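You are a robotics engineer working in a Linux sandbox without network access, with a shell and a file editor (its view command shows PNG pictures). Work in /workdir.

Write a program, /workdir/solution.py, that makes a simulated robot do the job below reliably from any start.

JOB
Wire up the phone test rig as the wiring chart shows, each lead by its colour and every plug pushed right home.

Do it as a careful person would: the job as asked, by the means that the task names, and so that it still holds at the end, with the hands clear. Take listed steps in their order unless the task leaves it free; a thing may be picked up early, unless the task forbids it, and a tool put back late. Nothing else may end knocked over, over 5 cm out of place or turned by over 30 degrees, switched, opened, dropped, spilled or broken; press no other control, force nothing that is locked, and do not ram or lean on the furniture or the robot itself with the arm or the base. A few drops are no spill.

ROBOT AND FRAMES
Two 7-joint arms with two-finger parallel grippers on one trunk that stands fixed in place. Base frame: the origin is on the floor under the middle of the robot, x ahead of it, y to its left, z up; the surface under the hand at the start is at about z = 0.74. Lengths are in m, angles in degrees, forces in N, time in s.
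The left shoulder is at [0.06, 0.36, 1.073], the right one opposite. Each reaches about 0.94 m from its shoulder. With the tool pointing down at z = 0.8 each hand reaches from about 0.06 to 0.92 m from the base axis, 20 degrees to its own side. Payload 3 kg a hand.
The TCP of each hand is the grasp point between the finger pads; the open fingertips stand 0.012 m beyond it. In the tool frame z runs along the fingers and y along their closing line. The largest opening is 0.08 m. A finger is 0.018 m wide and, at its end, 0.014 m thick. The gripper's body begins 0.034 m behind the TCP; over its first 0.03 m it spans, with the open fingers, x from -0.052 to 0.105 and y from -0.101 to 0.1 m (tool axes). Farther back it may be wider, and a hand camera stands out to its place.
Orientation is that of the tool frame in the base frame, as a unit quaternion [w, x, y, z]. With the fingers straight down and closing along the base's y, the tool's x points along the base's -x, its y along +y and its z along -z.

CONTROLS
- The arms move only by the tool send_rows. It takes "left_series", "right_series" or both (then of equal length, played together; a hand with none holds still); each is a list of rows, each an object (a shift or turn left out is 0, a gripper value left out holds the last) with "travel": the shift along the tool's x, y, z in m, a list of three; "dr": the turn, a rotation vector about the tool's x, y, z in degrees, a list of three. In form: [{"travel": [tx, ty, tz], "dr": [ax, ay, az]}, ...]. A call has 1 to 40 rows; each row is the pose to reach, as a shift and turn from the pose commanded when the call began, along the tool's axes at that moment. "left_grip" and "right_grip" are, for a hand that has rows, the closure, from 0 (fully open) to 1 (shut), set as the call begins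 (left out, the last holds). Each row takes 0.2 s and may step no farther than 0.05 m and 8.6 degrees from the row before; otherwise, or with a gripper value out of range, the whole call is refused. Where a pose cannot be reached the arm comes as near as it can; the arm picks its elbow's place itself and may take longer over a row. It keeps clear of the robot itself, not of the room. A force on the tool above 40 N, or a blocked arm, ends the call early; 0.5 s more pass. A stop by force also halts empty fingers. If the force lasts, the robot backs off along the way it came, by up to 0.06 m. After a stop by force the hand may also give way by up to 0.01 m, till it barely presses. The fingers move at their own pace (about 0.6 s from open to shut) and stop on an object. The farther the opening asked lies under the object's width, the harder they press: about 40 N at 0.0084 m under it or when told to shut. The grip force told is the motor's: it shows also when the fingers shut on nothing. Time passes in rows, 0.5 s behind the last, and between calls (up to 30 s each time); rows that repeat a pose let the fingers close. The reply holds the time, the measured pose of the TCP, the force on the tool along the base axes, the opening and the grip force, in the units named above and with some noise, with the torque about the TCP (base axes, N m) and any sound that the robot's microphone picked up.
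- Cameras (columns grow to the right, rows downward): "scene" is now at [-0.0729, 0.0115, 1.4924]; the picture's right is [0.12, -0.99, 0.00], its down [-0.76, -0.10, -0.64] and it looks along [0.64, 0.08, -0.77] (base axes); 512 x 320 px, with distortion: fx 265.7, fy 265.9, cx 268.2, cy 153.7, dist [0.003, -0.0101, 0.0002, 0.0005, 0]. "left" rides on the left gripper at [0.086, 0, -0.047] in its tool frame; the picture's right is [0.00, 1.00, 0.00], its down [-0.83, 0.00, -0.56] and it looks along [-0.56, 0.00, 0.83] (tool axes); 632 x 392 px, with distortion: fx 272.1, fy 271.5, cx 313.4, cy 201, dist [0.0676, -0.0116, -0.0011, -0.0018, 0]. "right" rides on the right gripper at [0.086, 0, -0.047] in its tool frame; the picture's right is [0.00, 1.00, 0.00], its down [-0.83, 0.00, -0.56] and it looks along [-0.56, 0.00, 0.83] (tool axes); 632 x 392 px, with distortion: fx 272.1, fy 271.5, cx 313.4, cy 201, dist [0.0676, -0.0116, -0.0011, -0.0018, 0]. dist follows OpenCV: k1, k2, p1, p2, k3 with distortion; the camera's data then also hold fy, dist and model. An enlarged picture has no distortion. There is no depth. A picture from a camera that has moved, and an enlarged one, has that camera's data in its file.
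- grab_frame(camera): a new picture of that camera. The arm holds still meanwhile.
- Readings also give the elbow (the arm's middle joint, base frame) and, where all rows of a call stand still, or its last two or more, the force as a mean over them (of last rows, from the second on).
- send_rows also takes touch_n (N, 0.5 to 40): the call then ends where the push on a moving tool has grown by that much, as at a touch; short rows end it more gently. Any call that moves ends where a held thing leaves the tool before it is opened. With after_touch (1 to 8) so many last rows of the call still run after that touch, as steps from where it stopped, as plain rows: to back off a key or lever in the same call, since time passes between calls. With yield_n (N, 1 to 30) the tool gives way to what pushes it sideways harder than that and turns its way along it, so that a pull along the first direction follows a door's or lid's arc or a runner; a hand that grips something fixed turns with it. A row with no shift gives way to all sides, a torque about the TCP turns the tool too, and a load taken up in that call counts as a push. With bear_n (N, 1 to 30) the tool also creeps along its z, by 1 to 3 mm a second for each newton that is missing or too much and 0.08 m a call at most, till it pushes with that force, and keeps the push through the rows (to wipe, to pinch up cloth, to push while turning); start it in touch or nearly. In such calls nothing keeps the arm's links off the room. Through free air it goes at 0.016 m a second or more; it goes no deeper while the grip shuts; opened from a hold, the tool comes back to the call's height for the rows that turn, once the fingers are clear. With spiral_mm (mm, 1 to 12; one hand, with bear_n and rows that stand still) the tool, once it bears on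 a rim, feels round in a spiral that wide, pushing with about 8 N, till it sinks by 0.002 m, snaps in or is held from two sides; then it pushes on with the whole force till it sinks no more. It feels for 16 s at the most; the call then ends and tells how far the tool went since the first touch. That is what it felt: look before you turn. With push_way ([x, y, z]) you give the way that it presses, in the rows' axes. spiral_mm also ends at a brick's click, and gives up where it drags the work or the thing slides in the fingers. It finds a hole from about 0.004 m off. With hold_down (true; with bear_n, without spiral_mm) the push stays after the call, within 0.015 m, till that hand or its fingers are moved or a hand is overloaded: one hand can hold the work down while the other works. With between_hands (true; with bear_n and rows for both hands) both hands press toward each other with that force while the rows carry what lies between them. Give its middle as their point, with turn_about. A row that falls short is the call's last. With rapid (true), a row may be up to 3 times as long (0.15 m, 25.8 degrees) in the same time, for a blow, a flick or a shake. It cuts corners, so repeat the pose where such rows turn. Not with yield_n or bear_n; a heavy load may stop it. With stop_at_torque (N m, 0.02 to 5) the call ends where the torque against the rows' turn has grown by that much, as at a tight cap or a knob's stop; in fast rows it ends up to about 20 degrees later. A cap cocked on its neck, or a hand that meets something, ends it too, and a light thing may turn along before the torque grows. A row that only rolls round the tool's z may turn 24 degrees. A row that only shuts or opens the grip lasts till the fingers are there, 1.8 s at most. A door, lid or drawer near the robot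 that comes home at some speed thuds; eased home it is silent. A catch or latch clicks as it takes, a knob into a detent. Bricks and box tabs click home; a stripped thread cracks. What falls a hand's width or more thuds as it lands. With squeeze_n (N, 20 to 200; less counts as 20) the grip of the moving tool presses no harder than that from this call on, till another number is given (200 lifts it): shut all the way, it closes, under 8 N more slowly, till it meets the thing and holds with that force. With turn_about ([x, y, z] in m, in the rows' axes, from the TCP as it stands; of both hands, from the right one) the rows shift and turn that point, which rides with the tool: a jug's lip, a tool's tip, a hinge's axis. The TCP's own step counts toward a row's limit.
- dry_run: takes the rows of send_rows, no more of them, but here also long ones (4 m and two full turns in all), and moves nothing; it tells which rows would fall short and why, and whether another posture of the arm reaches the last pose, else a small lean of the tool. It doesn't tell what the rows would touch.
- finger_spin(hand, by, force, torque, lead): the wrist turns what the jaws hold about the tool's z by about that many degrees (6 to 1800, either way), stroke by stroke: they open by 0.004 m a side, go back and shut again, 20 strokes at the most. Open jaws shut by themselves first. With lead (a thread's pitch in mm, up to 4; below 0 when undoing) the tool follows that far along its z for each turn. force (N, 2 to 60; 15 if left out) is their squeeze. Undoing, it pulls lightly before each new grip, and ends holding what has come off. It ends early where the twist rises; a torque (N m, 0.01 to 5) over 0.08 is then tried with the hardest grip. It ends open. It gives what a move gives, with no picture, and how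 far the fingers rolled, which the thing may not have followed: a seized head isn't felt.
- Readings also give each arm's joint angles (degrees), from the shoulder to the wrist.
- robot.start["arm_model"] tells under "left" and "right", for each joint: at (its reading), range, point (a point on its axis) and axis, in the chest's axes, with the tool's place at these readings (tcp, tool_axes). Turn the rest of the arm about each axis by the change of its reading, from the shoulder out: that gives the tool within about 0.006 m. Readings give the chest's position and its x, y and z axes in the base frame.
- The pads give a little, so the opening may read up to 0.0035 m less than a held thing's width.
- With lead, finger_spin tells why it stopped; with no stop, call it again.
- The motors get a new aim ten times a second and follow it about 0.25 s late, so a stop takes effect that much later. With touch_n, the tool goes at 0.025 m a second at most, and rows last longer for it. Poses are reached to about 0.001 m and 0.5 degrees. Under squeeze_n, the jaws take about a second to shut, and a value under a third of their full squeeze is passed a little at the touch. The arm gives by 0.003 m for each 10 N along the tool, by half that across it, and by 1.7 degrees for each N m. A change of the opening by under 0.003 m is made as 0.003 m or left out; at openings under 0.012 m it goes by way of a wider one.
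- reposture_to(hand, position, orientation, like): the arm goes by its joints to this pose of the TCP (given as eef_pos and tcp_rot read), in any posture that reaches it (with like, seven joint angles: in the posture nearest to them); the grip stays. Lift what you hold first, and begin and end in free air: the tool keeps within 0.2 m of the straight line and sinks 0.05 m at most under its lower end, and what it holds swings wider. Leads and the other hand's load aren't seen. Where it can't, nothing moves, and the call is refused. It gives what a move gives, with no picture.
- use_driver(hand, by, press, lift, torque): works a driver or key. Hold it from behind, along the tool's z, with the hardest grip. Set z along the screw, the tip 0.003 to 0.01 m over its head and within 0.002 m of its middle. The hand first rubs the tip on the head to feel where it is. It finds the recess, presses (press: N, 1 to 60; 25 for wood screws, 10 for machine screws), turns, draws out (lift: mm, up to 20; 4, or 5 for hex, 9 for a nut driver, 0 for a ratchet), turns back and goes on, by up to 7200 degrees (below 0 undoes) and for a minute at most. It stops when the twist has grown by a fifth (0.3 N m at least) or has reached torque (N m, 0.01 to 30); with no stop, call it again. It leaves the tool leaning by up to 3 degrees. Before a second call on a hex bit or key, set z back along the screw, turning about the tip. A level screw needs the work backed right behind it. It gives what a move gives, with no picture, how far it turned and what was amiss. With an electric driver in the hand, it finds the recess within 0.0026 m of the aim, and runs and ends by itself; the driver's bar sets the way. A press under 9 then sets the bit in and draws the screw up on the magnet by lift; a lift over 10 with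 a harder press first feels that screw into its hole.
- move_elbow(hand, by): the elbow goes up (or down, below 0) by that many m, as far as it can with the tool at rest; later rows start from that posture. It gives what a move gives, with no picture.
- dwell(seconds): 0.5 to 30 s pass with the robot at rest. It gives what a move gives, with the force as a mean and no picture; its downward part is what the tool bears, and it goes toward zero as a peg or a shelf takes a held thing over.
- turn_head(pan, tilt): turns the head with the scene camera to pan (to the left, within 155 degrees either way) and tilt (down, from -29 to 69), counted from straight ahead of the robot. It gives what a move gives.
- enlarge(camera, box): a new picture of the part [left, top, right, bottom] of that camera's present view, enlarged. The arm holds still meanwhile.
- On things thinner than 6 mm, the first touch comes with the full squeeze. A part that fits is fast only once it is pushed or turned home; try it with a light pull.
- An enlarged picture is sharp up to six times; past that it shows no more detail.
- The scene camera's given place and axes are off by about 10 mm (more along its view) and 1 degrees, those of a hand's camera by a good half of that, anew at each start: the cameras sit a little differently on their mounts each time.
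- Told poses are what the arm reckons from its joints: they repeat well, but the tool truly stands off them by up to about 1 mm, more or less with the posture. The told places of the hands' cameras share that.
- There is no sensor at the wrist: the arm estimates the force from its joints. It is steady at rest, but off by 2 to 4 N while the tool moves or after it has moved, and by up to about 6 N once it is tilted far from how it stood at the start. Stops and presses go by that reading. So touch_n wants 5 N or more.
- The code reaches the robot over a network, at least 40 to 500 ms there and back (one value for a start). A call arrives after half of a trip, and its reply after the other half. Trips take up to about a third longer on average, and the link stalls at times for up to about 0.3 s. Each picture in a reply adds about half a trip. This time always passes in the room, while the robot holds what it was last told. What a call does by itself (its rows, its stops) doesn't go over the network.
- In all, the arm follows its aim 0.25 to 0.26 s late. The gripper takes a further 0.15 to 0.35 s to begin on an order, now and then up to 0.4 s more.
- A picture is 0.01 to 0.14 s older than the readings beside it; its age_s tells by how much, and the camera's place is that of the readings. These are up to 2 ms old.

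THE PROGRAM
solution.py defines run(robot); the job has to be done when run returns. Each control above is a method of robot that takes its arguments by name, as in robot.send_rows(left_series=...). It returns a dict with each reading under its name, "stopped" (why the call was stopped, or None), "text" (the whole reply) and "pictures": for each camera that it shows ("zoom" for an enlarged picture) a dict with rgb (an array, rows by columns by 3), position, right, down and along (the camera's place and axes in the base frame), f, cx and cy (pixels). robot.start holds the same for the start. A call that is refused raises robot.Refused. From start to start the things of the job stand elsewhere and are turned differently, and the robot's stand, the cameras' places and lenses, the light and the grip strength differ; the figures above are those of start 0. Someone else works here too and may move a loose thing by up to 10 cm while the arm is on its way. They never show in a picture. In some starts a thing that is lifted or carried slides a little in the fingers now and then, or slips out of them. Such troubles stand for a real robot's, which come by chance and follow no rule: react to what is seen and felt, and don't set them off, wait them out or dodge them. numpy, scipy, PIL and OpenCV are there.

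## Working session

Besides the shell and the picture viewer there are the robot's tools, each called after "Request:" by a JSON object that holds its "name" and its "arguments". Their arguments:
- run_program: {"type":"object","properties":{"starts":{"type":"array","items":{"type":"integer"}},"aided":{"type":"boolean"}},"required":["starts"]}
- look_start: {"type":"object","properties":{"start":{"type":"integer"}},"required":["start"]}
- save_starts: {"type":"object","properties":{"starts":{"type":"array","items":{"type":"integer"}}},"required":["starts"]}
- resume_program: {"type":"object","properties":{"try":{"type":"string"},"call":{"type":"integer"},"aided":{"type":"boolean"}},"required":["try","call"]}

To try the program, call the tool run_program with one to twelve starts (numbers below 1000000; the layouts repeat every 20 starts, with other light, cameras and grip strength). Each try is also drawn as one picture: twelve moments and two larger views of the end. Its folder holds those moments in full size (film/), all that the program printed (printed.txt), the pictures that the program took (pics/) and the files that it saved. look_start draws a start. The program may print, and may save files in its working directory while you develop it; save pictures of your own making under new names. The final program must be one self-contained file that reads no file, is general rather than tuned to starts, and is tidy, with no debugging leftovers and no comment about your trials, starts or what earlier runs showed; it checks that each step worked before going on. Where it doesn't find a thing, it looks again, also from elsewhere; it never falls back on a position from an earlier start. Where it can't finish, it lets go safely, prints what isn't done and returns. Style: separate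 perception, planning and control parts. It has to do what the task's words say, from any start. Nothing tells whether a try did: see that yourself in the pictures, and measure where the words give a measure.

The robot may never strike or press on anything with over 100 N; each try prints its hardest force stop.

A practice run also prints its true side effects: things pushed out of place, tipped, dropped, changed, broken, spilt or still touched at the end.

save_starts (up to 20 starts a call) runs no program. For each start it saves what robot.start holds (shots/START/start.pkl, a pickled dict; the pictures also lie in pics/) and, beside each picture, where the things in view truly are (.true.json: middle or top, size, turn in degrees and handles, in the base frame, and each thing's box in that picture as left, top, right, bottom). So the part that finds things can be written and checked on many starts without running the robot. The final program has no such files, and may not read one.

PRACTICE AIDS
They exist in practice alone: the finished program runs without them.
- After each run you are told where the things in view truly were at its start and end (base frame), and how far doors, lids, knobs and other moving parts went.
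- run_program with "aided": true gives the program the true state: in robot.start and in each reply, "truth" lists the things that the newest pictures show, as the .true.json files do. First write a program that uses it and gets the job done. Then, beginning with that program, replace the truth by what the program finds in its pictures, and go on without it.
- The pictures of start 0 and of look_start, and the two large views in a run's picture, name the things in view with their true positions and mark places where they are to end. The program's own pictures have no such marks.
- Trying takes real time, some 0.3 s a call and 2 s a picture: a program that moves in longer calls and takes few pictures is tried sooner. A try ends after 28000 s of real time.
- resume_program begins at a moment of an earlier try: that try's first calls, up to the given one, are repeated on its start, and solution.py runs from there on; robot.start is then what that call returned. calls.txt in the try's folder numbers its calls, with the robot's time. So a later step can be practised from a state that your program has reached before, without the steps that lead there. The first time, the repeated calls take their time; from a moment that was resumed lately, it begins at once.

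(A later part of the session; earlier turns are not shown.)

```bash
cd /workdir; cat src/00_head.py src/10_geometry.py src/35_posture.py
```

```text
"""Wires up the phone test rig as its wiring chart shows.

The program reads the chart, calibrates each hand's camera on the rig's sockets, and then plugs in one
end of a lead after the other: find it, take it, measure it in the fingers, aim it, push it home.
"""
from collections import namedtuple
from functools import partial
from itertools import islice

import cv2
import numpy as np
from scipy import ndimage
from scipy.optimize import least_squares, linear_sum_assignment
from scipy.spatial.transform import Rotation

# ======================================================================
# The shapes of the things
# ======================================================================

TABLE_Z = 0.74
SOCKET_HEIGHT = 0.0355
METER_HEIGHT = 0.078

# The sockets from left to right, as on the chart; the offset is along the row from the meter's middle.
Socket = namedtuple("Socket", "name kind offset hand")
SOCKETS = [
    Socket("blue phone", "phone", 0.2982, "left"),
    Socket("supply USB", "usb", 0.2176, "left"),
    Socket("supply OUT+", "banana", 0.1658, "left"),
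    Socket("supply OUT-", "banana", 0.124, "left"),
    Socket("meter IN+", "banana", 0.0603, "left"),
    Socket("meter IN-", "banana", 0.0223, "left"),
    Socket("meter USB A", "usb", -0.020, "right"),
    Socket("meter USB B", "usb", -0.060, "right"),
    Socket("red phone", "phone", -0.1488, "right"),
    Socket("red phone jack", "audio", -0.1756, "right"),
    Socket("speaker AUX", "audio", -0.2405, "right"),
    Socket("speaker DC", "power", -0.2825, "right"),
]

# The lines drawn round a socket: (radius,) or (half width, half height).
SOCKET_OUTLINES = {
    "phone": [(0.0053, 0.0023)],
    "usb": [(0.0072, 0.00335)],
    "banana": [(0.0029,), (0.008,)],
    "audio": [(0.0025,)],
    "power": [(0.0035,)],
}

# The devices: right side and left side from the meter's middle, and height.
DEVICES = [(0.256, 0.338, 0.046), (0.098, 0.245, 0.099), (-0.085, 0.080, 0.080),
           (-0.190, -0.107, 0.045), (-0.304, -0.215, 0.106)]

# A plug's body, and the length of the metal tip before it. A plug's place is the middle of its body's front.
Shape = namedtuple("Shape", "length width height tip")
SHAPES = {
    "phone": Shape(0.0258, 0.0129, 0.008, 0.0067),
    "usb": Shape(0.0277, 0.0159, 0.009, 0.0092),
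    "banana": Shape(0.030, 0.0108, 0.0108, 0.015),
    "audio": Shape(0.028, 0.0108, 0.0108, 0.014),
    "power": Shape(0.027, 0.0108, 0.0108, 0.0095),
}
BOOT_LENGTH = 0.009
CABLE_WIDTH, CABLE_LENGTH = 0.004, 0.35

# The slope at which a cable comes down from its socket.
CABLE_DROOP = 0.2

# The leads' colours as log(red / green), log(blue / green); white and black have no tint.
TINTS = {"blue": (-0.34, 0.40), "red": (1.0, -0.08), "yellow": (0.2, -1.2), "green": (-0.7, -0.62)}
COLOURS = [*TINTS, "white", "black"]
MAT_TINT = (-0.03, 0.05)


# ======================================================================
# Geometry
# ======================================================================

TOOL_DOWN = np.diag([-1.0, 1.0, -1.0])
EX, EY, EZ = np.eye(3)


class Pose(namedtuple("Pose", "position rotation")):
    """A frame in the room."""

    def place(self, points):
        return self.position + np.asarray(points) @ self.rotation.T

    def local(self, points):
        return (np.asarray(points) - self.position) @ self.rotation

    def shifted(self, shift):
        return Pose(self.position + shift, self.rotation)

    def turn_to(self, other):
        """The rotation vector to the other pose, in this one's axes and in degrees."""
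        return Rotation.from_matrix(self.rotation.T @ other.rotation).as_rotvec(degrees=True)

    def path_to(self, goals, step=0.045, angle=8.0):
        """Poses in even steps from this one, by way of the goals, to the last of them."""
        path = []
        for start, goal in zip([self, *goals], goals):
            shift, twist = goal.position - start.position, start.turn_to(goal)
            count = max(1, int(np.ceil(max(np.linalg.norm(shift) / step, np.linalg.norm(twist) / angle))))
            path += [Pose(start.position + part * shift, start.rotation @ turn(np.radians(part * twist)))
                     for part in np.arange(1, count + 1) / count]
        return path


def attitude(yaw=0.0, lean=0.0, roll=0.0):
    """Tool frame with the fingers down, leaning ahead by `lean` towards the heading `yaw`."""
    return Rotation.from_euler("ZYX", [yaw, -lean, roll], degrees=True).as_matrix() @ TOOL_DOWN


def heading(yaw):
    return np.stack([np.cos(np.radians(yaw)), np.sin(np.radians(yaw)), 0.0 * yaw], -1)


def yaw_of(way):
    return np.degrees(np.arctan2(way[1], way[0]))


def turn(vector):
    return Rotation.from_rotvec(vector).as_matrix()


def unit(v):
    return v / (np.linalg.norm(v, axis=-1, keepdims=True) + 1e-12)


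def wrap(angle):
    return (angle + 180.0) % 360.0 - 180.0


class View:
    """A picture with its camera, corrected by `mount` (shift and turn in the camera's axes)."""

    def __init__(self, picture, mount=None):
        self.picture = picture
        self.rgb = picture["rgb"]
        self.size = np.array(self.rgb.shape[1::-1])
        self.axes = np.array([picture["right"], picture["down"], picture["along"]], float).T
        self.position = np.array(picture["position"], float)
        if mount is not None:
            self.position = self.position + self.axes @ mount[:3]
            self.axes = self.axes @ turn(mount[3:])
        self.focal = np.array([picture["f"], picture.get("fy", picture["f"])], float)
        self.centre = np.array([picture["cx"], picture["cy"]], float)
        self.dist = np.array(picture.get("dist", np.zeros(5)), float)
        self.hidden = np.zeros(self.rgb.shape[:2], np.uint8)

    def hide(self, *solids):
        """Leaves out what these convex things, given by their corners, cover."""
        for corners in solids:
            cv2.fillConvexPoly(self.hidden, cv2.convexHull(np.rint(self.project(corners)).astype(np.int32)), 1)
        return self

    def project(self, points):
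        local = (np.asarray(points) - self.position) @ self.axes
        depth = np.maximum(local[..., 2], 1e-3)
        x, y = local[..., 0] / depth, local[..., 1] / depth
        if self.dist.any():
            k1, k2, p1, p2, k3 = self.dist
            r2 = np.minimum(x * x + y * y, 3.0)
            radial = 1 + r2 * (k1 + r2 * (k2 + r2 * k3))
            x, y = (x * radial + 2 * p1 * x * y + p2 * (r2 + 2 * x * x),
                    y * radial + p1 * (r2 + 2 * y * y) + 2 * p2 * x * y)
        return np.stack([x, y], -1) * self.focal + self.centre

    def shows(self, points, margin=0):
        pixels = self.project(points)
        inside = ((pixels >= margin) & (pixels <= self.size - 1 - margin)).all(-1)
        column, row = np.moveaxis(np.clip(pixels, 0, self.size - 1).astype(int), -1, 0)
        return inside & (self.hidden[row, column] == 0)

    def rays(self, pixels):
        matrix = np.array([[self.focal[0], 0, self.centre[0]], [0, self.focal[1], self.centre[1]], [0, 0, 1]])
        flat = cv2.undistortPoints(np.array(pixels, float).reshape(-1, 1, 2), matrix, self.dist).reshape(-1, 2)
        return np.c_[flat, np.ones(len(flat))] @ self.axes.T

    def on_plane(self, pixels, axis, value):
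        rays = self.rays(pixels)
        return self.position + rays * ((value - self.position[axis]) / rays[:, axis:axis + 1])

    def sample(self, points):
        """The picture's colours at a two-dimensional grid of points in the room."""
        pixels = self.project(points).astype(np.float32)
        return cv2.remap(self.rgb, pixels[..., 0], pixels[..., 1], cv2.INTER_CUBIC, borderMode=cv2.BORDER_REPLICATE)

    def box_round(self, point, zoom):
        half = self.size / zoom / 2
        middle = np.clip(self.project(point), half, self.size - half)
        return [int(round(v)) for v in (*(middle - half), *(middle + half))]


def grid(origin, down, right, rows, columns):
    """Points of a plane, `origin` in the middle, for View.sample."""
    i, j = np.mgrid[-rows:rows + 1, -columns:columns + 1]
    return origin + i[..., None] * down + j[..., None] * right


def box_points(low, high, spacing=1.0):
    """Points on the faces of a box, no farther apart than `spacing`."""
    axes = [np.linspace(a, b, int(np.ceil(abs(b - a) / spacing)) + 1) for a, b in zip(low, high)]
    points = np.stack(np.meshgrid(*axes), -1).reshape(-1, 3)
    return points[(np.isclose(points, low) | np.isclose(points, high)).any(1)]


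def finger_boxes(opening, margin=0.0):
    """Opposite corners of the two fingers' ends, in the tool's axes."""
    return [((-0.009 - margin, side * (opening / 2 - margin), -0.034),
             (0.009 + margin, side * (opening / 2 + 0.014 + margin), 0.011 + margin)) for side in (1, -1)]

# ======================================================================
# Planning: the arm's posture
# ======================================================================

class Kinematics:
    """Foresees how an arm's joints move as its tool follows a path."""

    def __init__(self, start, side):
        model = start["arm_model"][side]
        self.chest = Pose(np.array(start["chest position"]), np.array(start["chest axes"]).T)
        self.rest, self.limits = np.array(model["at"]), np.array(model["range"]).T
        self.points, self.axes = np.array(model["point"]), unit(np.array(model["axis"]))
        self.tool = Pose(np.array(model["tcp"]), Rotation.from_matrix(np.array(model["tool_axes"]).T).as_matrix())
        self.outward = 1 if side == "left" else -1

    def forward(self, joints):
        """The tool's pose, how it moves with each joint, and the joints' places."""
        frame, points, axes = self.chest, [], []
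        for point, axis, swing in zip(self.points, self.axes, turn(np.radians(joints - self.rest)[:, None] * self.axes)):
            points.append(frame.place(point))
            axes.append(frame.rotation @ axis)
            frame = Pose(frame.place(point - swing @ point), frame.rotation @ swing)
        tool = Pose(frame.place(self.tool.position), frame.rotation @ self.tool.rotation)
        return tool, np.c_[np.cross(axes, tool.position - points), axes].T, np.array(points)

    def swivel(self, points):
        """How far the elbow is swung outward from straight up, in degrees."""
        reach, upper_arm = unit(points[4] - points[0]), points[3] - points[0]
        up = unit(EZ - reach[2] * reach)
        return np.degrees(np.arctan2(self.outward * upper_arm @ np.cross(up, reach), upper_arm @ up))

    def follow(self, joints, path):
        """The joints at the path's end, and the least room, in degrees, that they have on the way."""
        room = np.inf
        for pose in path:
            for _ in range(2):
                tool, moves, points = self.forward(joints)
                miss = np.r_[pose.position - tool.position, tool.rotation @ np.radians(tool.turn_to(pose))]
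                joints = joints + np.degrees(moves.T @ np.linalg.solve(moves @ moves.T + 1e-4 * np.eye(6), miss))
            swivel, agility = self.swivel(points), np.linalg.svd(moves, compute_uv=False)[-1]
            room = min(room, *(joints - self.limits[0]), *(self.limits[1] - joints),
                       swivel + 60, 120 - swivel, 400 * (agility - 0.05))
        return joints, room

    def postures(self, joints):
        """Other joint angles for the same pose of the tool, with the elbow swung further and further either way."""
        pose, found = self.forward(joints)[0], []
        start, _ = self.follow(self.rest, self.forward(self.rest)[0].path_to([pose]))
        for way in (1, -1):
            swung, idle = start, way * np.eye(7)[2]
            for _ in range(8):
                found.append(swung)
                for _ in range(3):
                    free = np.linalg.svd(self.forward(swung)[1])[2][-1]
                    idle = free * np.sign(free @ idle)
                    swung, _ = self.follow(swung + 9 * idle, [pose])
        return found[1:]

    def best_posture(self, joints, goals):
        """The joint angles from which the tool best sets out for the goals, or None if they are out of reach."""
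        path = self.forward(joints)[0].path_to(goals)
        best, most = joints, self.follow(joints, path)[1] + 5
        if most < 25:
            for other in self.postures(joints):
                room = self.follow(other, path)[1]
                if room > most:
                    best, most = other, room
        DEBUG("posture", room=int(most), same=best is joints)
        return best if most > 2 else None
```

```bash
cd /workdir; cat src/40_plan.py
```

```text
# ======================================================================
# Planning: the order of the plugs
# ======================================================================

def curve(*handles):
    """Points of the Bézier curve with these handles, seen from above."""
    part, points = np.linspace(0, 1, 40)[:, None], [np.asarray(handle)[None, :2] for handle in handles]
    while len(points) > 1:
        points = [a + part * (b - a) for a, b in zip(points, points[1:])]
    return points[0]


def hindrance(cable, plug):
    """From 0 to 1, how much a cable along these points is in the way of taking the plug."""
    def distance(ahead):
        return np.linalg.norm(cable - (plug.front + ahead * heading(plug.yaw))[:2], axis=1).min()

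    return max(0.0, 1 - distance(-0.017) / 0.036, 1 - distance(0.005) / 0.015)


def order_costs(sockets, mates, loose, plugged, hand):
    """For each socket, how much cables will hinder the rest of the job if its plug is the next one."""
    count = len(sockets)
    by_leg, by_arch = np.zeros((2, count, count))
    for k, mate in enumerate(mates):
        boot, mate_boot = sockets[[k, mate]] - 0.037 * EX
        bow = (0.235 - 0.4 * abs(boot[1] - mate_boot[1])) * EX
        for n, other in loose.items():
            by_arch[k, n] = hindrance(curve(boot, boot - bow, mate_boot - bow, mate_boot), other) / 2
        if k not in loose:
            continue
        leg = curve(boot, boot - 0.07 * EX, loose[k].front - 0.175 * heading(loose[k].yaw))
        for n, other in loose.items():
            by_leg[k, n] = hindrance(leg, other)
        if mate in loose:
            # One end must neither be carried across the other, which twists the lead, nor drag it far.
            middle = middle_of(loose[mate])
            beside = np.sign(mate - k) * (leg[abs(leg[:, 0] - middle[0]).argmin(), 1] - middle[1])
            drag = np.linalg.norm((boot - loose[mate].front)[:2]) - 0.15
            by_leg[k, mate] = max(by_leg[k, mate], np.clip(1 - beside / 0.03, 0, 2)) + 3 * max(drag, 0)

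    bits = 1 << np.arange(count)
    done = (np.arange(1 << count)[:, None] & bits) > 0
    costs = np.where(done, np.inf, (done & ~done[:, mates]) @ by_leg + (done & done[:, mates]) @ by_arch)
    hands = np.array([socket.hand == hand for socket in SOCKETS], int)
    change = 0.12 * (hands != np.arange(2)[:, None])
    rest, now = np.zeros((1 << count, 2)), sum(1 << k for k in plugged)
    for state in range((1 << count) - 2, now, -1):
        rest[state] = (costs[state] + rest[state | bits, hands] + change).min(1)
    return costs[now] + rest[now | bits, hands] + change[1]


# ======================================================================
# Planning: grasps and paths
# ======================================================================

CARRY_Z = TABLE_Z + 0.068
FREE_Z = TABLE_Z + 0.22
HOVER = 0.045
NEAREST_X = 0.43
CAMERA_PLACE = np.array([0.086, 0.0, -0.047])
CAMERA_AXES = np.array([[0, 1, 0], [-0.828, 0, -0.5607], [-0.5607, 0, 0.828]]).T

# The gripper without its fingers: its body, the block on its front, and the camera.
HAND_POINTS = np.vstack([
    box_points((-0.018, -0.102, -0.034), (0.018, 0.102, -0.045), 0.009),
    box_points((-0.022, -0.102, -0.045), (0.022, 0.102, -0.105), 0.015),
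    box_points((-0.052, -0.020, -0.043), (-0.027, 0.020, -0.081), 0.01),
    [(x, y, -0.043) for x in np.arange(-0.052, -0.027, 0.002) for y in (-0.02, 0.0, 0.02)],
    [(x, y, z) for x, z in ((0.096, -0.049), (0.108, -0.069), (0.075, -0.060)) for y in (-0.013, 0.0, 0.013)],
])

# Ways to hold a plug: the tool's lean, and how far behind the plug's front it is.
HOLDS = ((16, 0.018), (20, 0.020), (24, 0.021), (28, 0.024))
SECOND_HOLDS = ((18, 0.018), (28, 0.021), (35, 0.0225))

# A plug meets its socket's catch about this far from home.
CATCH = 0.0047

# Clutter up to which a plug lies handy, and from which on a hanging cable would get caught.
HANDY, SNAGGED = 20, 150

# `reach` is how far the plug's front lies from the tool; `width` is that of what is grasped.
Grasp = namedtuple("Grasp", "pose yaw lean reach width opening clutter cost")

# A grasp, the posture to set out from, and the way along which the lead is moved aside unless it is plugged in.
Step = namedtuple("Step", "grasp posture way")


def camera_pose(place, rotation):
    """The tool's pose that puts its camera at `place`."""
    return Pose(place - rotation @ CAMERA_PLACE, rotation)


def looking_at(point, rotation, distance):
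    return camera_pose(point - distance * rotation @ CAMERA_AXES[:, 2], rotation)


def at_height(pose, height):
    return pose.shifted((height - pose.position[2]) * EZ)


def lowest_height(lean):
    """The tool's height at which its fingertips touch the table."""
    return TABLE_Z + 0.0112 * heading(lean)[0] + 0.009 * abs(heading(lean)[1])


def hold_for(kind, lean, reach, height):
    return Hold(attitude(0, lean).T @ [reach, 0, TABLE_Z + SHAPES[kind].height / 2 - height], lean)


def seated_pose(place, hold):
    """The tool's pose with the held plug right home."""
    rotation = attitude(0, hold.lean)
    return Pose(place - rotation @ hold.front, rotation)


class Obstacles:
    """Upright boxes that the gripper has to keep off, each as its lowest and its highest corner."""

    def __init__(self, boxes):
        self.boxes = list(boxes)
        self.low, self.high = np.array(self.boxes).transpose(1, 0, 2)

    def clearance(self, pose, opening):
        fingers = [box_points(*box, 0.009) for box in finger_boxes(opening)]
        points = pose.place(np.vstack([HAND_POINTS, *fingers]))[:, None]
        outside = np.maximum(self.low - points, points - self.high)
        return (np.linalg.norm(np.maximum(outside, 0), axis=-1) + np.minimum(outside.max(-1), 0)).min()

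    def route(self, start, goal, opening, lowest=0.0):
        """Poses that lead to the goal, no lower than `lowest` in between, and over what is in the way."""
        least = min(0.012, self.clearance(start, opening), self.clearance(goal, opening)) - 0.001
        for rise in np.arange(0, 0.16, 0.02):
            height = max(lowest, min(start.position[2], goal.position[2])) + rise
            ends = [at_height(pose, max(height, pose.position[2])) for pose in (start, goal)]
            if all(self.clearance(pose, opening) > least for pose in ends[0].path_to(ends[1:], 0.01, 4.0)):
                break
        return [*(end for end, pose in zip(ends, (start, goal)) if end.position[2] > pose.position[2] + 0.001), goal]

    def lets_push(self, place, hold, kind, short=0.0):
        """Whether the hand stays clear of the rig with the held plug home, or that much short of it."""
        place = np.array([self.low[0, 0] - short, place[1], TABLE_Z + SOCKET_HEIGHT])
        return self.clearance(seated_pose(place, hold), SHAPES[kind].width) > 0.0024

    def second_hold(self, place, kind):
        """How to grip a plug that already sticks in its socket."""
        holds = [Hold(attitude(0, lean).T @ [reach, 0, -0.0085], lean) for lean, reach in SECOND_HOLDS]
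        return next((hold for hold in holds if self.lets_push(place, hold, kind)), holds[-1])


def device_boxes(sockets):
    face, middle = sockets[:, 0].mean(), sockets[:, 1].mean() - np.mean([socket.offset for socket in SOCKETS])
    return [((face, middle + right, 0), (face + 0.25, middle + left, TABLE_Z + height)) for right, left, height in DEVICES]


def plugged_box(place, kind, margin=0.0):
    shape = SHAPES[kind]
    half = np.array([0, shape.width / 2 + margin, shape.height / 2 + margin])
    return place - half - (shape.length + BOOT_LENGTH + margin) * EX, place + half


def standing_box(low, high, top):
    return (low[0], low[1], 0), (high[0], high[1], top)


class Planner:
    """Plans what one hand does next, from its map of the table."""

    def __init__(self, table, devices, obstacles, posture_for, plugged):
        self.table, self.devices, self.obstacles, self.posture_for = table, devices, obstacles, posture_for
        self.anchored = {plug.colour for plug in plugged}
        self.hanging = np.vstack([np.zeros((0, 3)), *map(table.hanging_cable, plugged)])

    def _patch(self, colour, middle, yaw, half_length, half_width):
        """Which square millimetres of an oblong on the table show this colour."""
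        points = grid(middle, 0.001 * heading(yaw), 0.001 * heading(yaw + 90), round(half_length * 1000), round(half_width * 1000))
        return self.table.read(self.table.shares[colour], points) > 0.6

    def _clutter(self, middle, yaw, width, opening, own):
        """How much of other cables and plugs, in mm², lies where the fingers come down and close."""
        most = 0
        for colour in COLOURS:
            patch = self._patch(colour, middle, yaw, 0.009, opening / 2 + 0.013)
            aside = abs(np.arange(patch.shape[1]) - patch.shape[1] // 2) * 0.001 - width / 2
            most = max(most, (patch & (aside > {"black": 0.007, own: 0.004}.get(colour, -1))).sum())
        return most

    def _snag(self, middle, yaw, lean, opening):
        """How deep the cables that hang from the sockets reach into the way of the fingers, or between them."""
        ahead, aside, height = ((self.hanging - [*middle[:2], TABLE_Z]) @ turn(np.radians(yaw) * EZ)).T
        behind = ahead + height * np.tan(np.radians(lean))
        return np.min([opening / 2 + 0.017 + 0.15 * height - abs(aside), 0.013 - ahead, 0.013 + behind], 0).max(initial=0.0)

    def is_pinned(self, plug):
        """Whether the cable of a plugged lead crosses the plug's front or tip."""
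        shape = SHAPES[plug.kind]
        middle, aside = plug.front + (shape.tip / 2 - 0.003) * heading(plug.yaw), (shape.width / 2 + 0.005) * heading(plug.yaw + 90)
        return any(min(self._patch(colour, middle + way * aside, plug.yaw, shape.tip / 2 + 0.008, 0.002).sum() for way in (1, -1)) > 5
                   for colour in self.anchored)

    def _grasp(self, plug, point, along, twist, lean, reach, width, height, cost):
        """The grasp with the fingertips at a point of the lead that runs `along` there, or None where it isn't free.

        The hand may come turned against the lead, which then turns along as the fingers close.
        """
        yaw, skew = wrap(along + twist), heading(wrap(2 * twist) / 2)
        opening = (width + 0.016 * abs(skew[1])) / skew[0] + 0.009
        ahead = 0.01 * heading(lean)[1]
        pose = Pose(np.r_[(point - ahead * heading(yaw))[:2], height], attitude(yaw, lean))
        if self.obstacles.clearance(pose, opening) < 0.005:
            return None
        clutter = self._clutter(point, yaw, opening - 0.009, opening, plug.colour)
        snag = self._snag(point, yaw, lean, opening)
        clutter += (snag > 0) * (SNAGGED + 20000 * snag)
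        cost += clutter + 0.8 * abs(wrap(2 * twist)) / 2 + 0.15 * max(abs(yaw) - 45, 0)
        return Grasp(pose, yaw, lean, reach + ahead * np.sign(heading(twist)[0]), width, opening, clutter, cost)

    def body_grasps(self, plug, holds, twists):
        grasps = []
        for lean, reach in holds:
            back = reach - 0.01 * heading(lean)[1]
            grasps += [self._grasp(plug, plug.front - back * heading(plug.yaw), plug.yaw, twist, lean, back,
                                   SHAPES[plug.kind].width, lowest_height(lean) + 0.0012, 0.3 * abs(lean)) for twist in twists]
        return [grasp for grasp in grasps if grasp]

    def cable_grasps(self, plug):
        cable, grasps = self.table.trace_cable(plug), []
        for n in range(2, len(cable) - 2, 2):
            along, reach = yaw_of(cable[n - 2] - cable[n + 2]), SHAPES[plug.kind].length + BOOT_LENGTH + TRACE_STEP * n
            grasps += [self._grasp(plug, cable[n], along, twist, lean, reach, CABLE_WIDTH, lowest_height(lean) + 0.0005, 22 + 1.5 * n + 0.3 * lean)
                       for lean, twist in ((0, 0), (12, 0), (12, 20), (12, -20), (12, 35), (12, -35), (0, 180))]
        return [grasp for grasp in grasps if grasp]

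    def direct_grasps(self, plug, place):
        """Grasps with which the plug can be pushed home at `place`, the best first."""
        holds = [(lean, reach) for lean, reach in HOLDS
                 if self.devices.lets_push(place, hold_for(plug.kind, lean, reach, lowest_height(lean) + 0.0012), plug.kind)]
        return sorted(self.body_grasps(plug, holds or HOLDS[-1:], (0, 10, -10, 20, -20)), key=lambda grasp: grasp.cost)

    def is_handy(self, plug, place):
        return not self.is_pinned(plug) and any(grasp.clutter < HANDY for grasp in self.direct_grasps(plug, place))

    def _step(self, grasp, goals, way=None):
        posture = self.posture_for([grasp.pose.shifted(2 * HOVER * EZ), grasp.pose, *goals])
        return None if posture is None else Step(grasp, posture, way)

    def plug_step(self, plug, place, clutter):
        """How to take the plug for pushing it home, with less than that much clutter, or None."""
        for grasp in [grasp for grasp in self.direct_grasps(plug, place) if grasp.clutter < clutter][:3]:
            seat = seated_pose(place, hold_for(plug.kind, grasp.lean, grasp.reach, grasp.pose.position[2]))
            step = self._step(grasp, [at_height(grasp.pose, CARRY_Z), seat.shifted(-0.03 * EX), seat, seat.shifted(0.07 * EZ)])
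            if step:
                return step
        return None

    def _free_spots(self, plug, place, mate, mate_side):
        """Places to lay the plug in, the best first; `mate` is the lead's other plug, if it is known."""
        busy = self.table.busy.astype(np.uint8)
        body = plug.front - np.arange(-0.012, 0.04, 0.004)[:, None] * heading(plug.yaw)
        for row, column in self.table.cells(np.vstack([body, self.table.trace_cable(plug, 0.1)])):
            cv2.circle(busy, (int(column), int(row)), 12, 0, -1)
        free = ndimage.distance_transform_edt((busy == 0) & self.table.seen) * self.table.STEP
        spots = grid(np.r_[place[0] - 0.125, plug.front[1:]], 0.015 * EX, 0.015 * EY, 5, 12).reshape(-1, 3)
        spots = spots[spots[:, 0] > NEAREST_X]
        room = np.minimum(self.table.read(free, spots - 0.018 * EX), 2 * self.table.read(free, spots + 0.005 * EX))
        cost = np.linalg.norm(spots - plug.front, axis=1) + 0.5 * abs(spots[:, 1] - place[1]) - 10 * np.minimum(room, 0.036)
        if mate is not None:
            cost += 0.1 * (mate_side * (mate.front[1] - spots[:, 1]) < 0.02)
            cost += 10 * np.maximum(np.linalg.norm(spots - mate.front, axis=1) - 0.2, 0)
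        for spot in spots[np.argsort(cost)]:
            if self.obstacles.clearance(Pose(np.r_[spot[:2] - [0.02, 0], TABLE_Z + 0.015], attitude(0, 20)), 0.03) > 0.012:
                yield spot

    def shift_step(self, plug, place, mate, mate_side):
        """How to move a plug that can't be taken as it lies to where it can, by its body or its cable, or None."""
        grasps = self.cable_grasps(plug)
        if plug.score:
            grasps += self.body_grasps(plug, ((0, 0.017), (12, 0.021)), (0, 15, -15, 30, -30))
            grasps += self.body_grasps(plug, ((0, 0.017),), (180,))
        spots = list(islice(self._free_spots(plug, place, mate, mate_side), 60))
        for grasp in sorted(grasps, key=lambda grasp: grasp.cost + 2 * grasp.clutter)[:12]:
            by_cable = grasp.width == CABLE_WIDTH
            facing = 0 if abs(wrap(grasp.yaw - plug.yaw)) < 100 else 180
            back = (0.03 if self.is_pinned(plug) or not plug.score else 0.008) * heading(grasp.yaw + facing)
            drawn, height = grasp.pose.shifted(0.004 * EZ - back), TABLE_Z + 0.035 if by_cable else CARRY_Z - 0.012
            for spot in spots:
                end = Pose(np.r_[spot[:2] - [grasp.reach, 0], grasp.pose.position[2] + 0.002], attitude(facing, grasp.lean))
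                turning = at_height(end, height).shifted(0.02 * by_cable * EX)
                taut = plug.colour in self.anchored and np.linalg.norm(end.position - mate.front) > CABLE_LENGTH + 0.04 - grasp.reach
                if taut or self._snag(end.position, facing, grasp.lean, grasp.opening):
                    continue
                if min(self.obstacles.clearance(pose, grasp.opening) for pose in (end, turning)) > 0.012:
                    way = [drawn, *self.obstacles.route(drawn, turning, grasp.width, height), end]
                    step = self._step(grasp, way, way)
                    if step:
                        return step
                    break
        return None
```

```bash
cd /workdir; sed -n 1,330p src/50_control.py
```

```text
# ======================================================================
# Control: one arm
# ======================================================================

class Mishap(Exception):
    """A step didn't work; the job goes on from a new look."""


class Arm:
    """Moves one hand to poses in the room, and takes its camera's pictures."""

    def __init__(self, robot, side):
        self.robot, self.side, self.reading = robot, side, robot.start
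        self.kinematics = Kinematics(robot.start, side)
        self.aim = self.pose
        self.mount = self.sockets = None
        self.sounds = []

    @property
    def pose(self):
        w, x, y, z = self.reading[self.side + "_tcp_rot"]
        return Pose(np.array(self.reading[self.side + "_eef_pos"]), Rotation.from_quat([x, y, z, w]).as_matrix())

    @property
    def joints(self):
        return np.array(self.reading[self.side + "_joint angles"])

    @property
    def force(self):
        return np.array(self.reading[self.side + "_contact_force"])

    @property
    def opening(self):
        return self.reading[self.side + "_finger_gap"]

    def play(self, poses, opening=None, **options):
        """Sends the poses as rows; returns why the arm was stopped, if it was."""
        for first in range(0, len(poses), 40):
            part = poses[first:first + 40]
            call = {self.side + "_series": [{"travel": self.aim.local(pose.position).tolist(),
                                             "dr": self.aim.turn_to(pose).tolist()} for pose in part]}
            if opening is not None:
                call[self.side + "_grip"] = float(np.clip(1 - opening / 0.08, 0, 1))
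            try:
                self.reading = self.robot.send_rows(**call, **options)
            except self.robot.Refused as refusal:
                return str(refusal)
            self.aim = part[-1]
            self.sounds += [sound for sound in ("pop", "snap") if sound in str(self.reading.get("heard"))]
            if self.reading["stopped"]:
                self.aim = self.pose
                return self.reading["stopped"]
        return None

    def follow(self, path, opening=None, **options):
        """Goes along the path through free air, and checks that the hand got to its end."""
        stopped = self.play(path, opening, **options)
        off = np.linalg.norm(self.pose.position - path[-1].position)
        if stopped or off > 0.012 or np.linalg.norm(self.pose.turn_to(path[-1])) > 4:
            raise Mishap(f"the {self.side} hand fell short ({stopped or 'out of reach'})")

    def move(self, *goals, opening=None, step=0.045, rest=1):
        self.follow(self.aim.path_to(goals, step) + rest * [goals[-1]], opening)

    def carry(self, *goals):
        """Moves slowly, and stops where a cable holds the hand back."""
        self.follow(self.aim.path_to(goals, 0.02, 6.0) + [goals[-1]], touch_n=12)

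    def lower(self, goal, opening=None):
        """Comes down on the goal, the last of the way slowly."""
        above = goal.shifted(0.016 * EZ)
        self.follow(self.aim.path_to([above], 0.02) + above.path_to([goal], 0.004) + [goal], opening, touch_n=12)

    def climb(self):
        """Rises out of the cables' reach. Where one has caught on a finger, goes its way till it slips off."""
        for _ in range(8):
            if self.aim.position[2] > FREE_Z - 0.02:
                return
            idle, low = self.force, at_height(self.aim, max(self.aim.position[2], TABLE_Z + 0.13))
            if not self.play(self.aim.path_to([low, at_height(Pose(low.position, attitude()), FREE_Z)], 0.02, 6.0), touch_n=12):
                return
            pull = unit((self.force - idle) * [1, 1, 0])
            DEBUG("hooked", at=self.pose.position, f=self.force - idle)
            slack = at_height(self.aim, max(self.aim.position[2] - 0.05, TABLE_Z + 0.125))
            self.play(self.aim.path_to([slack, slack.shifted(0.05 * pull)], 0.02), 0.05, touch_n=12)
        raise Mishap(f"a cable holds the {self.side} hand")

    def settle(self):
        """With nothing pressing on the hand, takes its measured pose for the commanded one where the two have parted."""
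        if np.linalg.norm(self.pose.position - self.aim.position) > 0.001 or np.linalg.norm(self.pose.turn_to(self.aim)) > 0.5:
            self.aim = self.pose

    def set_fingers(self, opening):
        self.play(3 * [self.aim], opening)

    def take_posture(self, joints):
        """High above the table, swings the arm to these joint angles."""
        if abs(joints - self.joints).max() < 3:
            return
        goal = self.kinematics.forward(joints)[0]
        x, y, z, w = Rotation.from_matrix(goal.rotation).as_quat()
        try:
            self.reading = self.robot.reposture_to(hand=self.side, position=goal.position.tolist(),
                                                   orientation=[w, x, y, z], like=joints.tolist())
        except self.robot.Refused as refusal:
            print(f"The {self.side} arm keeps its posture: {refusal}")
        self.aim = self.pose

    def posture_for(self, goals):
        return self.kinematics.best_posture(self.joints, goals)

    def reaches(self, goal):
        joints, _ = self.kinematics.follow(self.joints, self.pose.path_to([goal]))
        return self.kinematics.follow(joints, [goal])[1] > 10

    def look(self, point=None, zoom=1.0):
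        """A view from the hand's camera, enlarged round the point if there is one."""
        if point is None:
            return View(self.robot.grab_frame(camera=self.side)["pictures"][self.side], self.mount)
        right, down, along = (self.pose.rotation @ CAMERA_AXES).T
        told = {**self.robot.start["pictures"][self.side],
                "position": self.pose.place(CAMERA_PLACE), "right": right, "down": down, "along": along}
        box = View(told, self.mount).box_round(point, zoom)
        return View(self.robot.enlarge(camera=self.side, box=box)["pictures"]["zoom"], self.mount)

    def fingers(self, margin):
        return [self.pose.place(box_points(*box)) for box in finger_boxes(self.opening, margin)]


# ======================================================================
# Control: one plug
# ======================================================================

# Where to feel for the socket's mouth, to the left of and above the aim.
PROBES = 0.001 * np.array([[0, 0, 0], [0, 0, 1.4], [0, 0, -1.4], [0, 1.2, 0], [0, -1.2, 0], [0, 0, 2.8]])


class Handling:
    """Takes one end of a lead with one hand, and plugs it in or moves it aside."""

    def __init__(self, arm, k, colour, devices, obstacles, neighbours):
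        self.arm, self.socket, self.place, self.colour = arm, SOCKETS[k], arm.sockets[k], colour
        self.kind, self.shape = self.socket.kind, SHAPES[self.socket.kind]
        self.devices, self.obstacles = devices, obstacles
        room = min([abs(other.offset - self.socket.offset) - SHAPES[other.kind].width / 2 for other in neighbours] + [1.0])
        self.loose_fit = float(np.clip(2 * (room - 0.015), self.shape.width + 0.0025, self.shape.width + 0.007))
        self.idle_force, self.earlier_sounds = arm.force, len(arm.sounds)
        # Only a long tip holds its plug in the socket before it has passed the catch.
        self.sticks = self.shape.tip > CATCH + 0.003

    def route(self, goal, lowest=0.0, opening=0.0):
        return self.obstacles.route(self.arm.aim, goal, max(self.arm.opening, opening), lowest)

    def hover_over(self, pose, opening):
        self.arm.move(*self.route(pose.shifted(HOVER * EZ), pose.position[2] + 2 * HOVER, opening), opening=opening)
        self.arm.settle()

    def take(self, plug, grasp):
        """Grasps the lead, if it still lies there. Returns the grasp as it was made."""
        arm = self.arm
        self.hover_over(grasp.pose, grasp.opening)
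        if grasp.width > CABLE_WIDTH:
            seen = refit_plug(arm.look(middle_of(plug), 3), plug)
            shift, ahead = middle_of(seen) - middle_of(plug), heading(plug.yaw)
            DEBUG("hover", d=shift * 1000, yaw=seen.yaw - plug.yaw, q=seen.score)
            if seen.score < 0.35 or abs(shift @ heading(plug.yaw + 90)) > 0.005:
                raise Mishap(f"the {self.colour} plug is no longer where it was")
            if seen.score > 0.5:
                grasp = grasp._replace(pose=grasp.pose.shifted(shift - 0.7 * (shift @ ahead) * ahead))
        arm.lower(grasp.pose, grasp.opening)
        arm.set_fingers(0.0)
        miss = arm.pose.position - grasp.pose.position
        DEBUG("gripped", gap=arm.opening, force=arm.force, err=miss * 1000)
        least, most = (grasp.width - 0.0028, grasp.width + 0.0005) if grasp.width > CABLE_WIDTH else (0.0005, 0.012)
        if not least < arm.opening < most:
            arm.set_fingers(grasp.opening)
            raise Mishap(f"the fingers didn't close on the {self.colour} lead alone")
        return grasp._replace(pose=grasp.pose.shifted(miss), reach=grasp.reach - miss @ heading(grasp.yaw))

    def holds_plug(self):
        return self.arm.opening > self.shape.width - 0.0035

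    def check_held(self):
        if not self.holds_plug():
            raise Mishap(f"the {self.colour} plug slipped out of the fingers")

    def lay_down(self, grasp):
        """Puts the lead back where it was taken."""
        self.arm.carry(*self.route(grasp.pose.shifted(0.025 * EZ), self.arm.aim.position[2]), grasp.pose.shifted(0.003 * EZ))
        self.arm.set_fingers(grasp.opening)

    def shift(self, plug, step):
        """Moves the lead aside along the step's way."""
        grasp = self.take(plug, step.grasp)
        try:
            self.arm.carry(*step.way)
        except Mishap:
            self.lay_down(grasp)
            raise
        self.arm.set_fingers(grasp.opening)

    def sight(self, hold, lowest):
        """Holds the plug a little under the socket's line, where one picture shows both. Returns both as seen."""
        arm, below = self.arm, 0.008 if hold.lean > 22 else 0.005
        arm.carry(*self.route(seated_pose(self.place, hold).shifted([-self.shape.tip - 0.018, 0, -below]), lowest))
        arm.settle()
        self.check_held()
        view = arm.look(held_frame(arm.pose, hold).place([-0.012, 0, 0.001]), 3.5)
        hold = measure_hold(view, arm.pose, self.colour, self.kind, hold)
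        if hold is None or not self.devices.lets_push(self.place, hold, self.kind, CATCH + 0.004):
            raise Mishap(f"the {self.colour} plug sits badly in the fingers")
        view.hide(*arm.fingers(0.0008), held_frame(arm.pose, hold).place(body_points(self.shape) * [1, 1.1, 1.1]))
        place = find_socket(view, self.place, self.kind, 0.003, whole=False)
        return self.place if place is None else place, hold

    def snapped(self):
        return self.arm.sounds[self.earlier_sounds:][-1:] == ["snap"]

    def probe(self, seat):
        """Feeds the tip forward till it is held up. Returns how far from home that was."""
        arm, tip = self.arm, self.shape.tip
        arm.move(seat.shifted(-(tip + 0.003) * EX), step=0.005)
        self.check_held()
        arm.aim, self.idle_force = arm.pose, arm.force
        for short in np.r_[np.arange(tip - 0.004, 0.003, -0.003), 0.0015]:
            stopped = arm.play(arm.aim.path_to([seat.shifted(-short * EX)], 0.0015))
            out, push = seat.position[0] - arm.pose.position[0], self.idle_force[0] - arm.force[0]
            DEBUG("probe", at=(arm.pose.position - seat.position) * 1000, push=push, heard=arm.reading.get("heard"))
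            if self.snapped() or stopped or (push > 7 and out > (tip + CATCH) / 2):
                break
        return 0.0 if self.snapped() else out

    def mouths(self, seat, probes):
        """Feels for the socket's mouth round the aim. Yields the seated pose whenever the tip may be in it."""
        arm, tip, outs = self.arm, self.shape.tip, []
        arm.move(seat.shifted(-(tip + 0.008) * EX), step=0.006, rest=0)
        for offset in probes:
            outs.append(self.probe(seat.shifted(offset)))
            if outs[-1] < (tip + CATCH) / 2 or not self.sticks:
                yield seat.shifted(offset)
            arm.move(seat.shifted(offset - (tip + 0.003) * EX), step=0.004, rest=0)
        if self.sticks and min(outs) < np.median(outs) - 0.0012:
            seat = seat.shifted(probes[np.argmin(outs)])
            self.probe(seat)
            yield seat

    def push(self, seat, most):
        """Pushes ever harder till the plug snaps in, up to that force, and keeps the hand on the socket's line."""
        arm = self.arm
        for _ in range(10):
            miss, force = arm.pose.position - seat.position, arm.force - self.idle_force
            if self.snapped() or -force[0] > most or miss[0] > 0.0025:
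                return
            ahead = np.clip((most + 3 + force[0]) / 3000, 0.001, 0.0027)
            aside = np.clip(0.00015 * force[1:] - 0.6 * miss[1:] + [0, 0.1 * ahead], -0.0012, 0.0012)
            if arm.play(arm.aim.path_to([arm.aim.shifted([ahead, *aside])], 0.0015)):
                return
            DEBUG("push", at=(arm.pose.position - seat.position) * 1000, push=self.idle_force[0] - arm.force[0], f=arm.force - self.idle_force, heard=arm.reading.get("heard"))

    def insert(self, hold):
        """Gets the held plug into its socket, home or at least to the catch. Returns the socket's place as seen."""
        for lowest, probes in ((CARRY_Z, PROBES[:1]), (0.0, PROBES)):
            place, hold = self.sight(hold, lowest)
            for seat in self.mouths(seated_pose(place, hold), probes):
                if self.devices.lets_push(place, hold, self.kind) or not self.sticks:
                    self.push(seat, 23 if self.sticks else 26)
                if self.snapped() or self.sticks:
                    return place
        raise Mishap(f"the {self.colour} plug didn't find the {self.socket.name} socket")

    def loosen(self):
        """Stops pushing and opens the fingers, no wider than the plug's neighbours allow."""
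        self.arm.play([self.arm.pose.shifted(0.001 * EX)])
        self.arm.set_fingers(self.loose_fit)

    def press_home(self, place, out):
        """With a new grip, which lets the plug right itself in its socket, pushes it home."""
        arm, seat = self.arm, seated_pose(place, self.devices.second_hold(place, self.kind))
        arm.move(seat.shifted(-out * EX), step=0.006, rest=2)
        self.idle_force = arm.force
        arm.set_fingers(0.0)
        DEBUG("regrip", gap=arm.opening)
        self.check_held()
        self.push(seat, 30)
        self.loosen()
        return self.snapped()

    def plug_in(self, plug, step):
        """Takes the plug and pushes it into its socket. Returns whether it snapped in; the fingers are open then."""
        grasp = self.take(plug, step.grasp)
        hold = hold_for(self.kind, grasp.lean, grasp.reach, grasp.pose.position[2])
        try:
            self.arm.carry(self.arm.aim.shifted(0.012 * EZ - 0.008 * heading(grasp.yaw)))
            place = self.insert(hold)
        except Mishap:
            if self.holds_plug():
                self.lay_down(grasp)
            raise
        self.loosen()
        return self.snapped() or self.press_home(place, CATCH) or self.press_home(place, CATCH / 2)

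    def press_again(self, out):
        """Pushes home a plug that stands out of its socket by that much."""
        self.hover_over(seated_pose(self.place - out * EX, self.devices.second_hold(self.place, self.kind)), self.loose_fit)
        return self.press_home(self.place, out)

    def rise(self):
        self.arm.move(self.arm.aim.shifted([-0.002, 0, 0.012]), self.arm.aim.shifted([-0.004, 0, 0.03]), step=0.012, rest=0)


# ======================================================================
# Control: the job
# ======================================================================

# Where to look down on the table from, one after the other while a plug isn't found: to the left, and back.
VIEWPOINTS = ((0.0, 0.0), (0.11, 0.05), (-0.11, 0.05), (0.0, 0.09))
MOST_STEPS = 44


class Wiring:
    """Knows the rig and what is plugged in, and leads the hands through the job."""

    def __init__(self, robot):
        self.robot = robot
        self.arms = {side: Arm(robot, side) for side in ("left", "right")}
        self.meter = self.colours = self.mates = None
        self.plugged, self.doubtful, self.awkward = set(), set(), set()
        self.loose, self.protruding, self.bulky = {}, {}, {side: [] for side in self.arms}
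```

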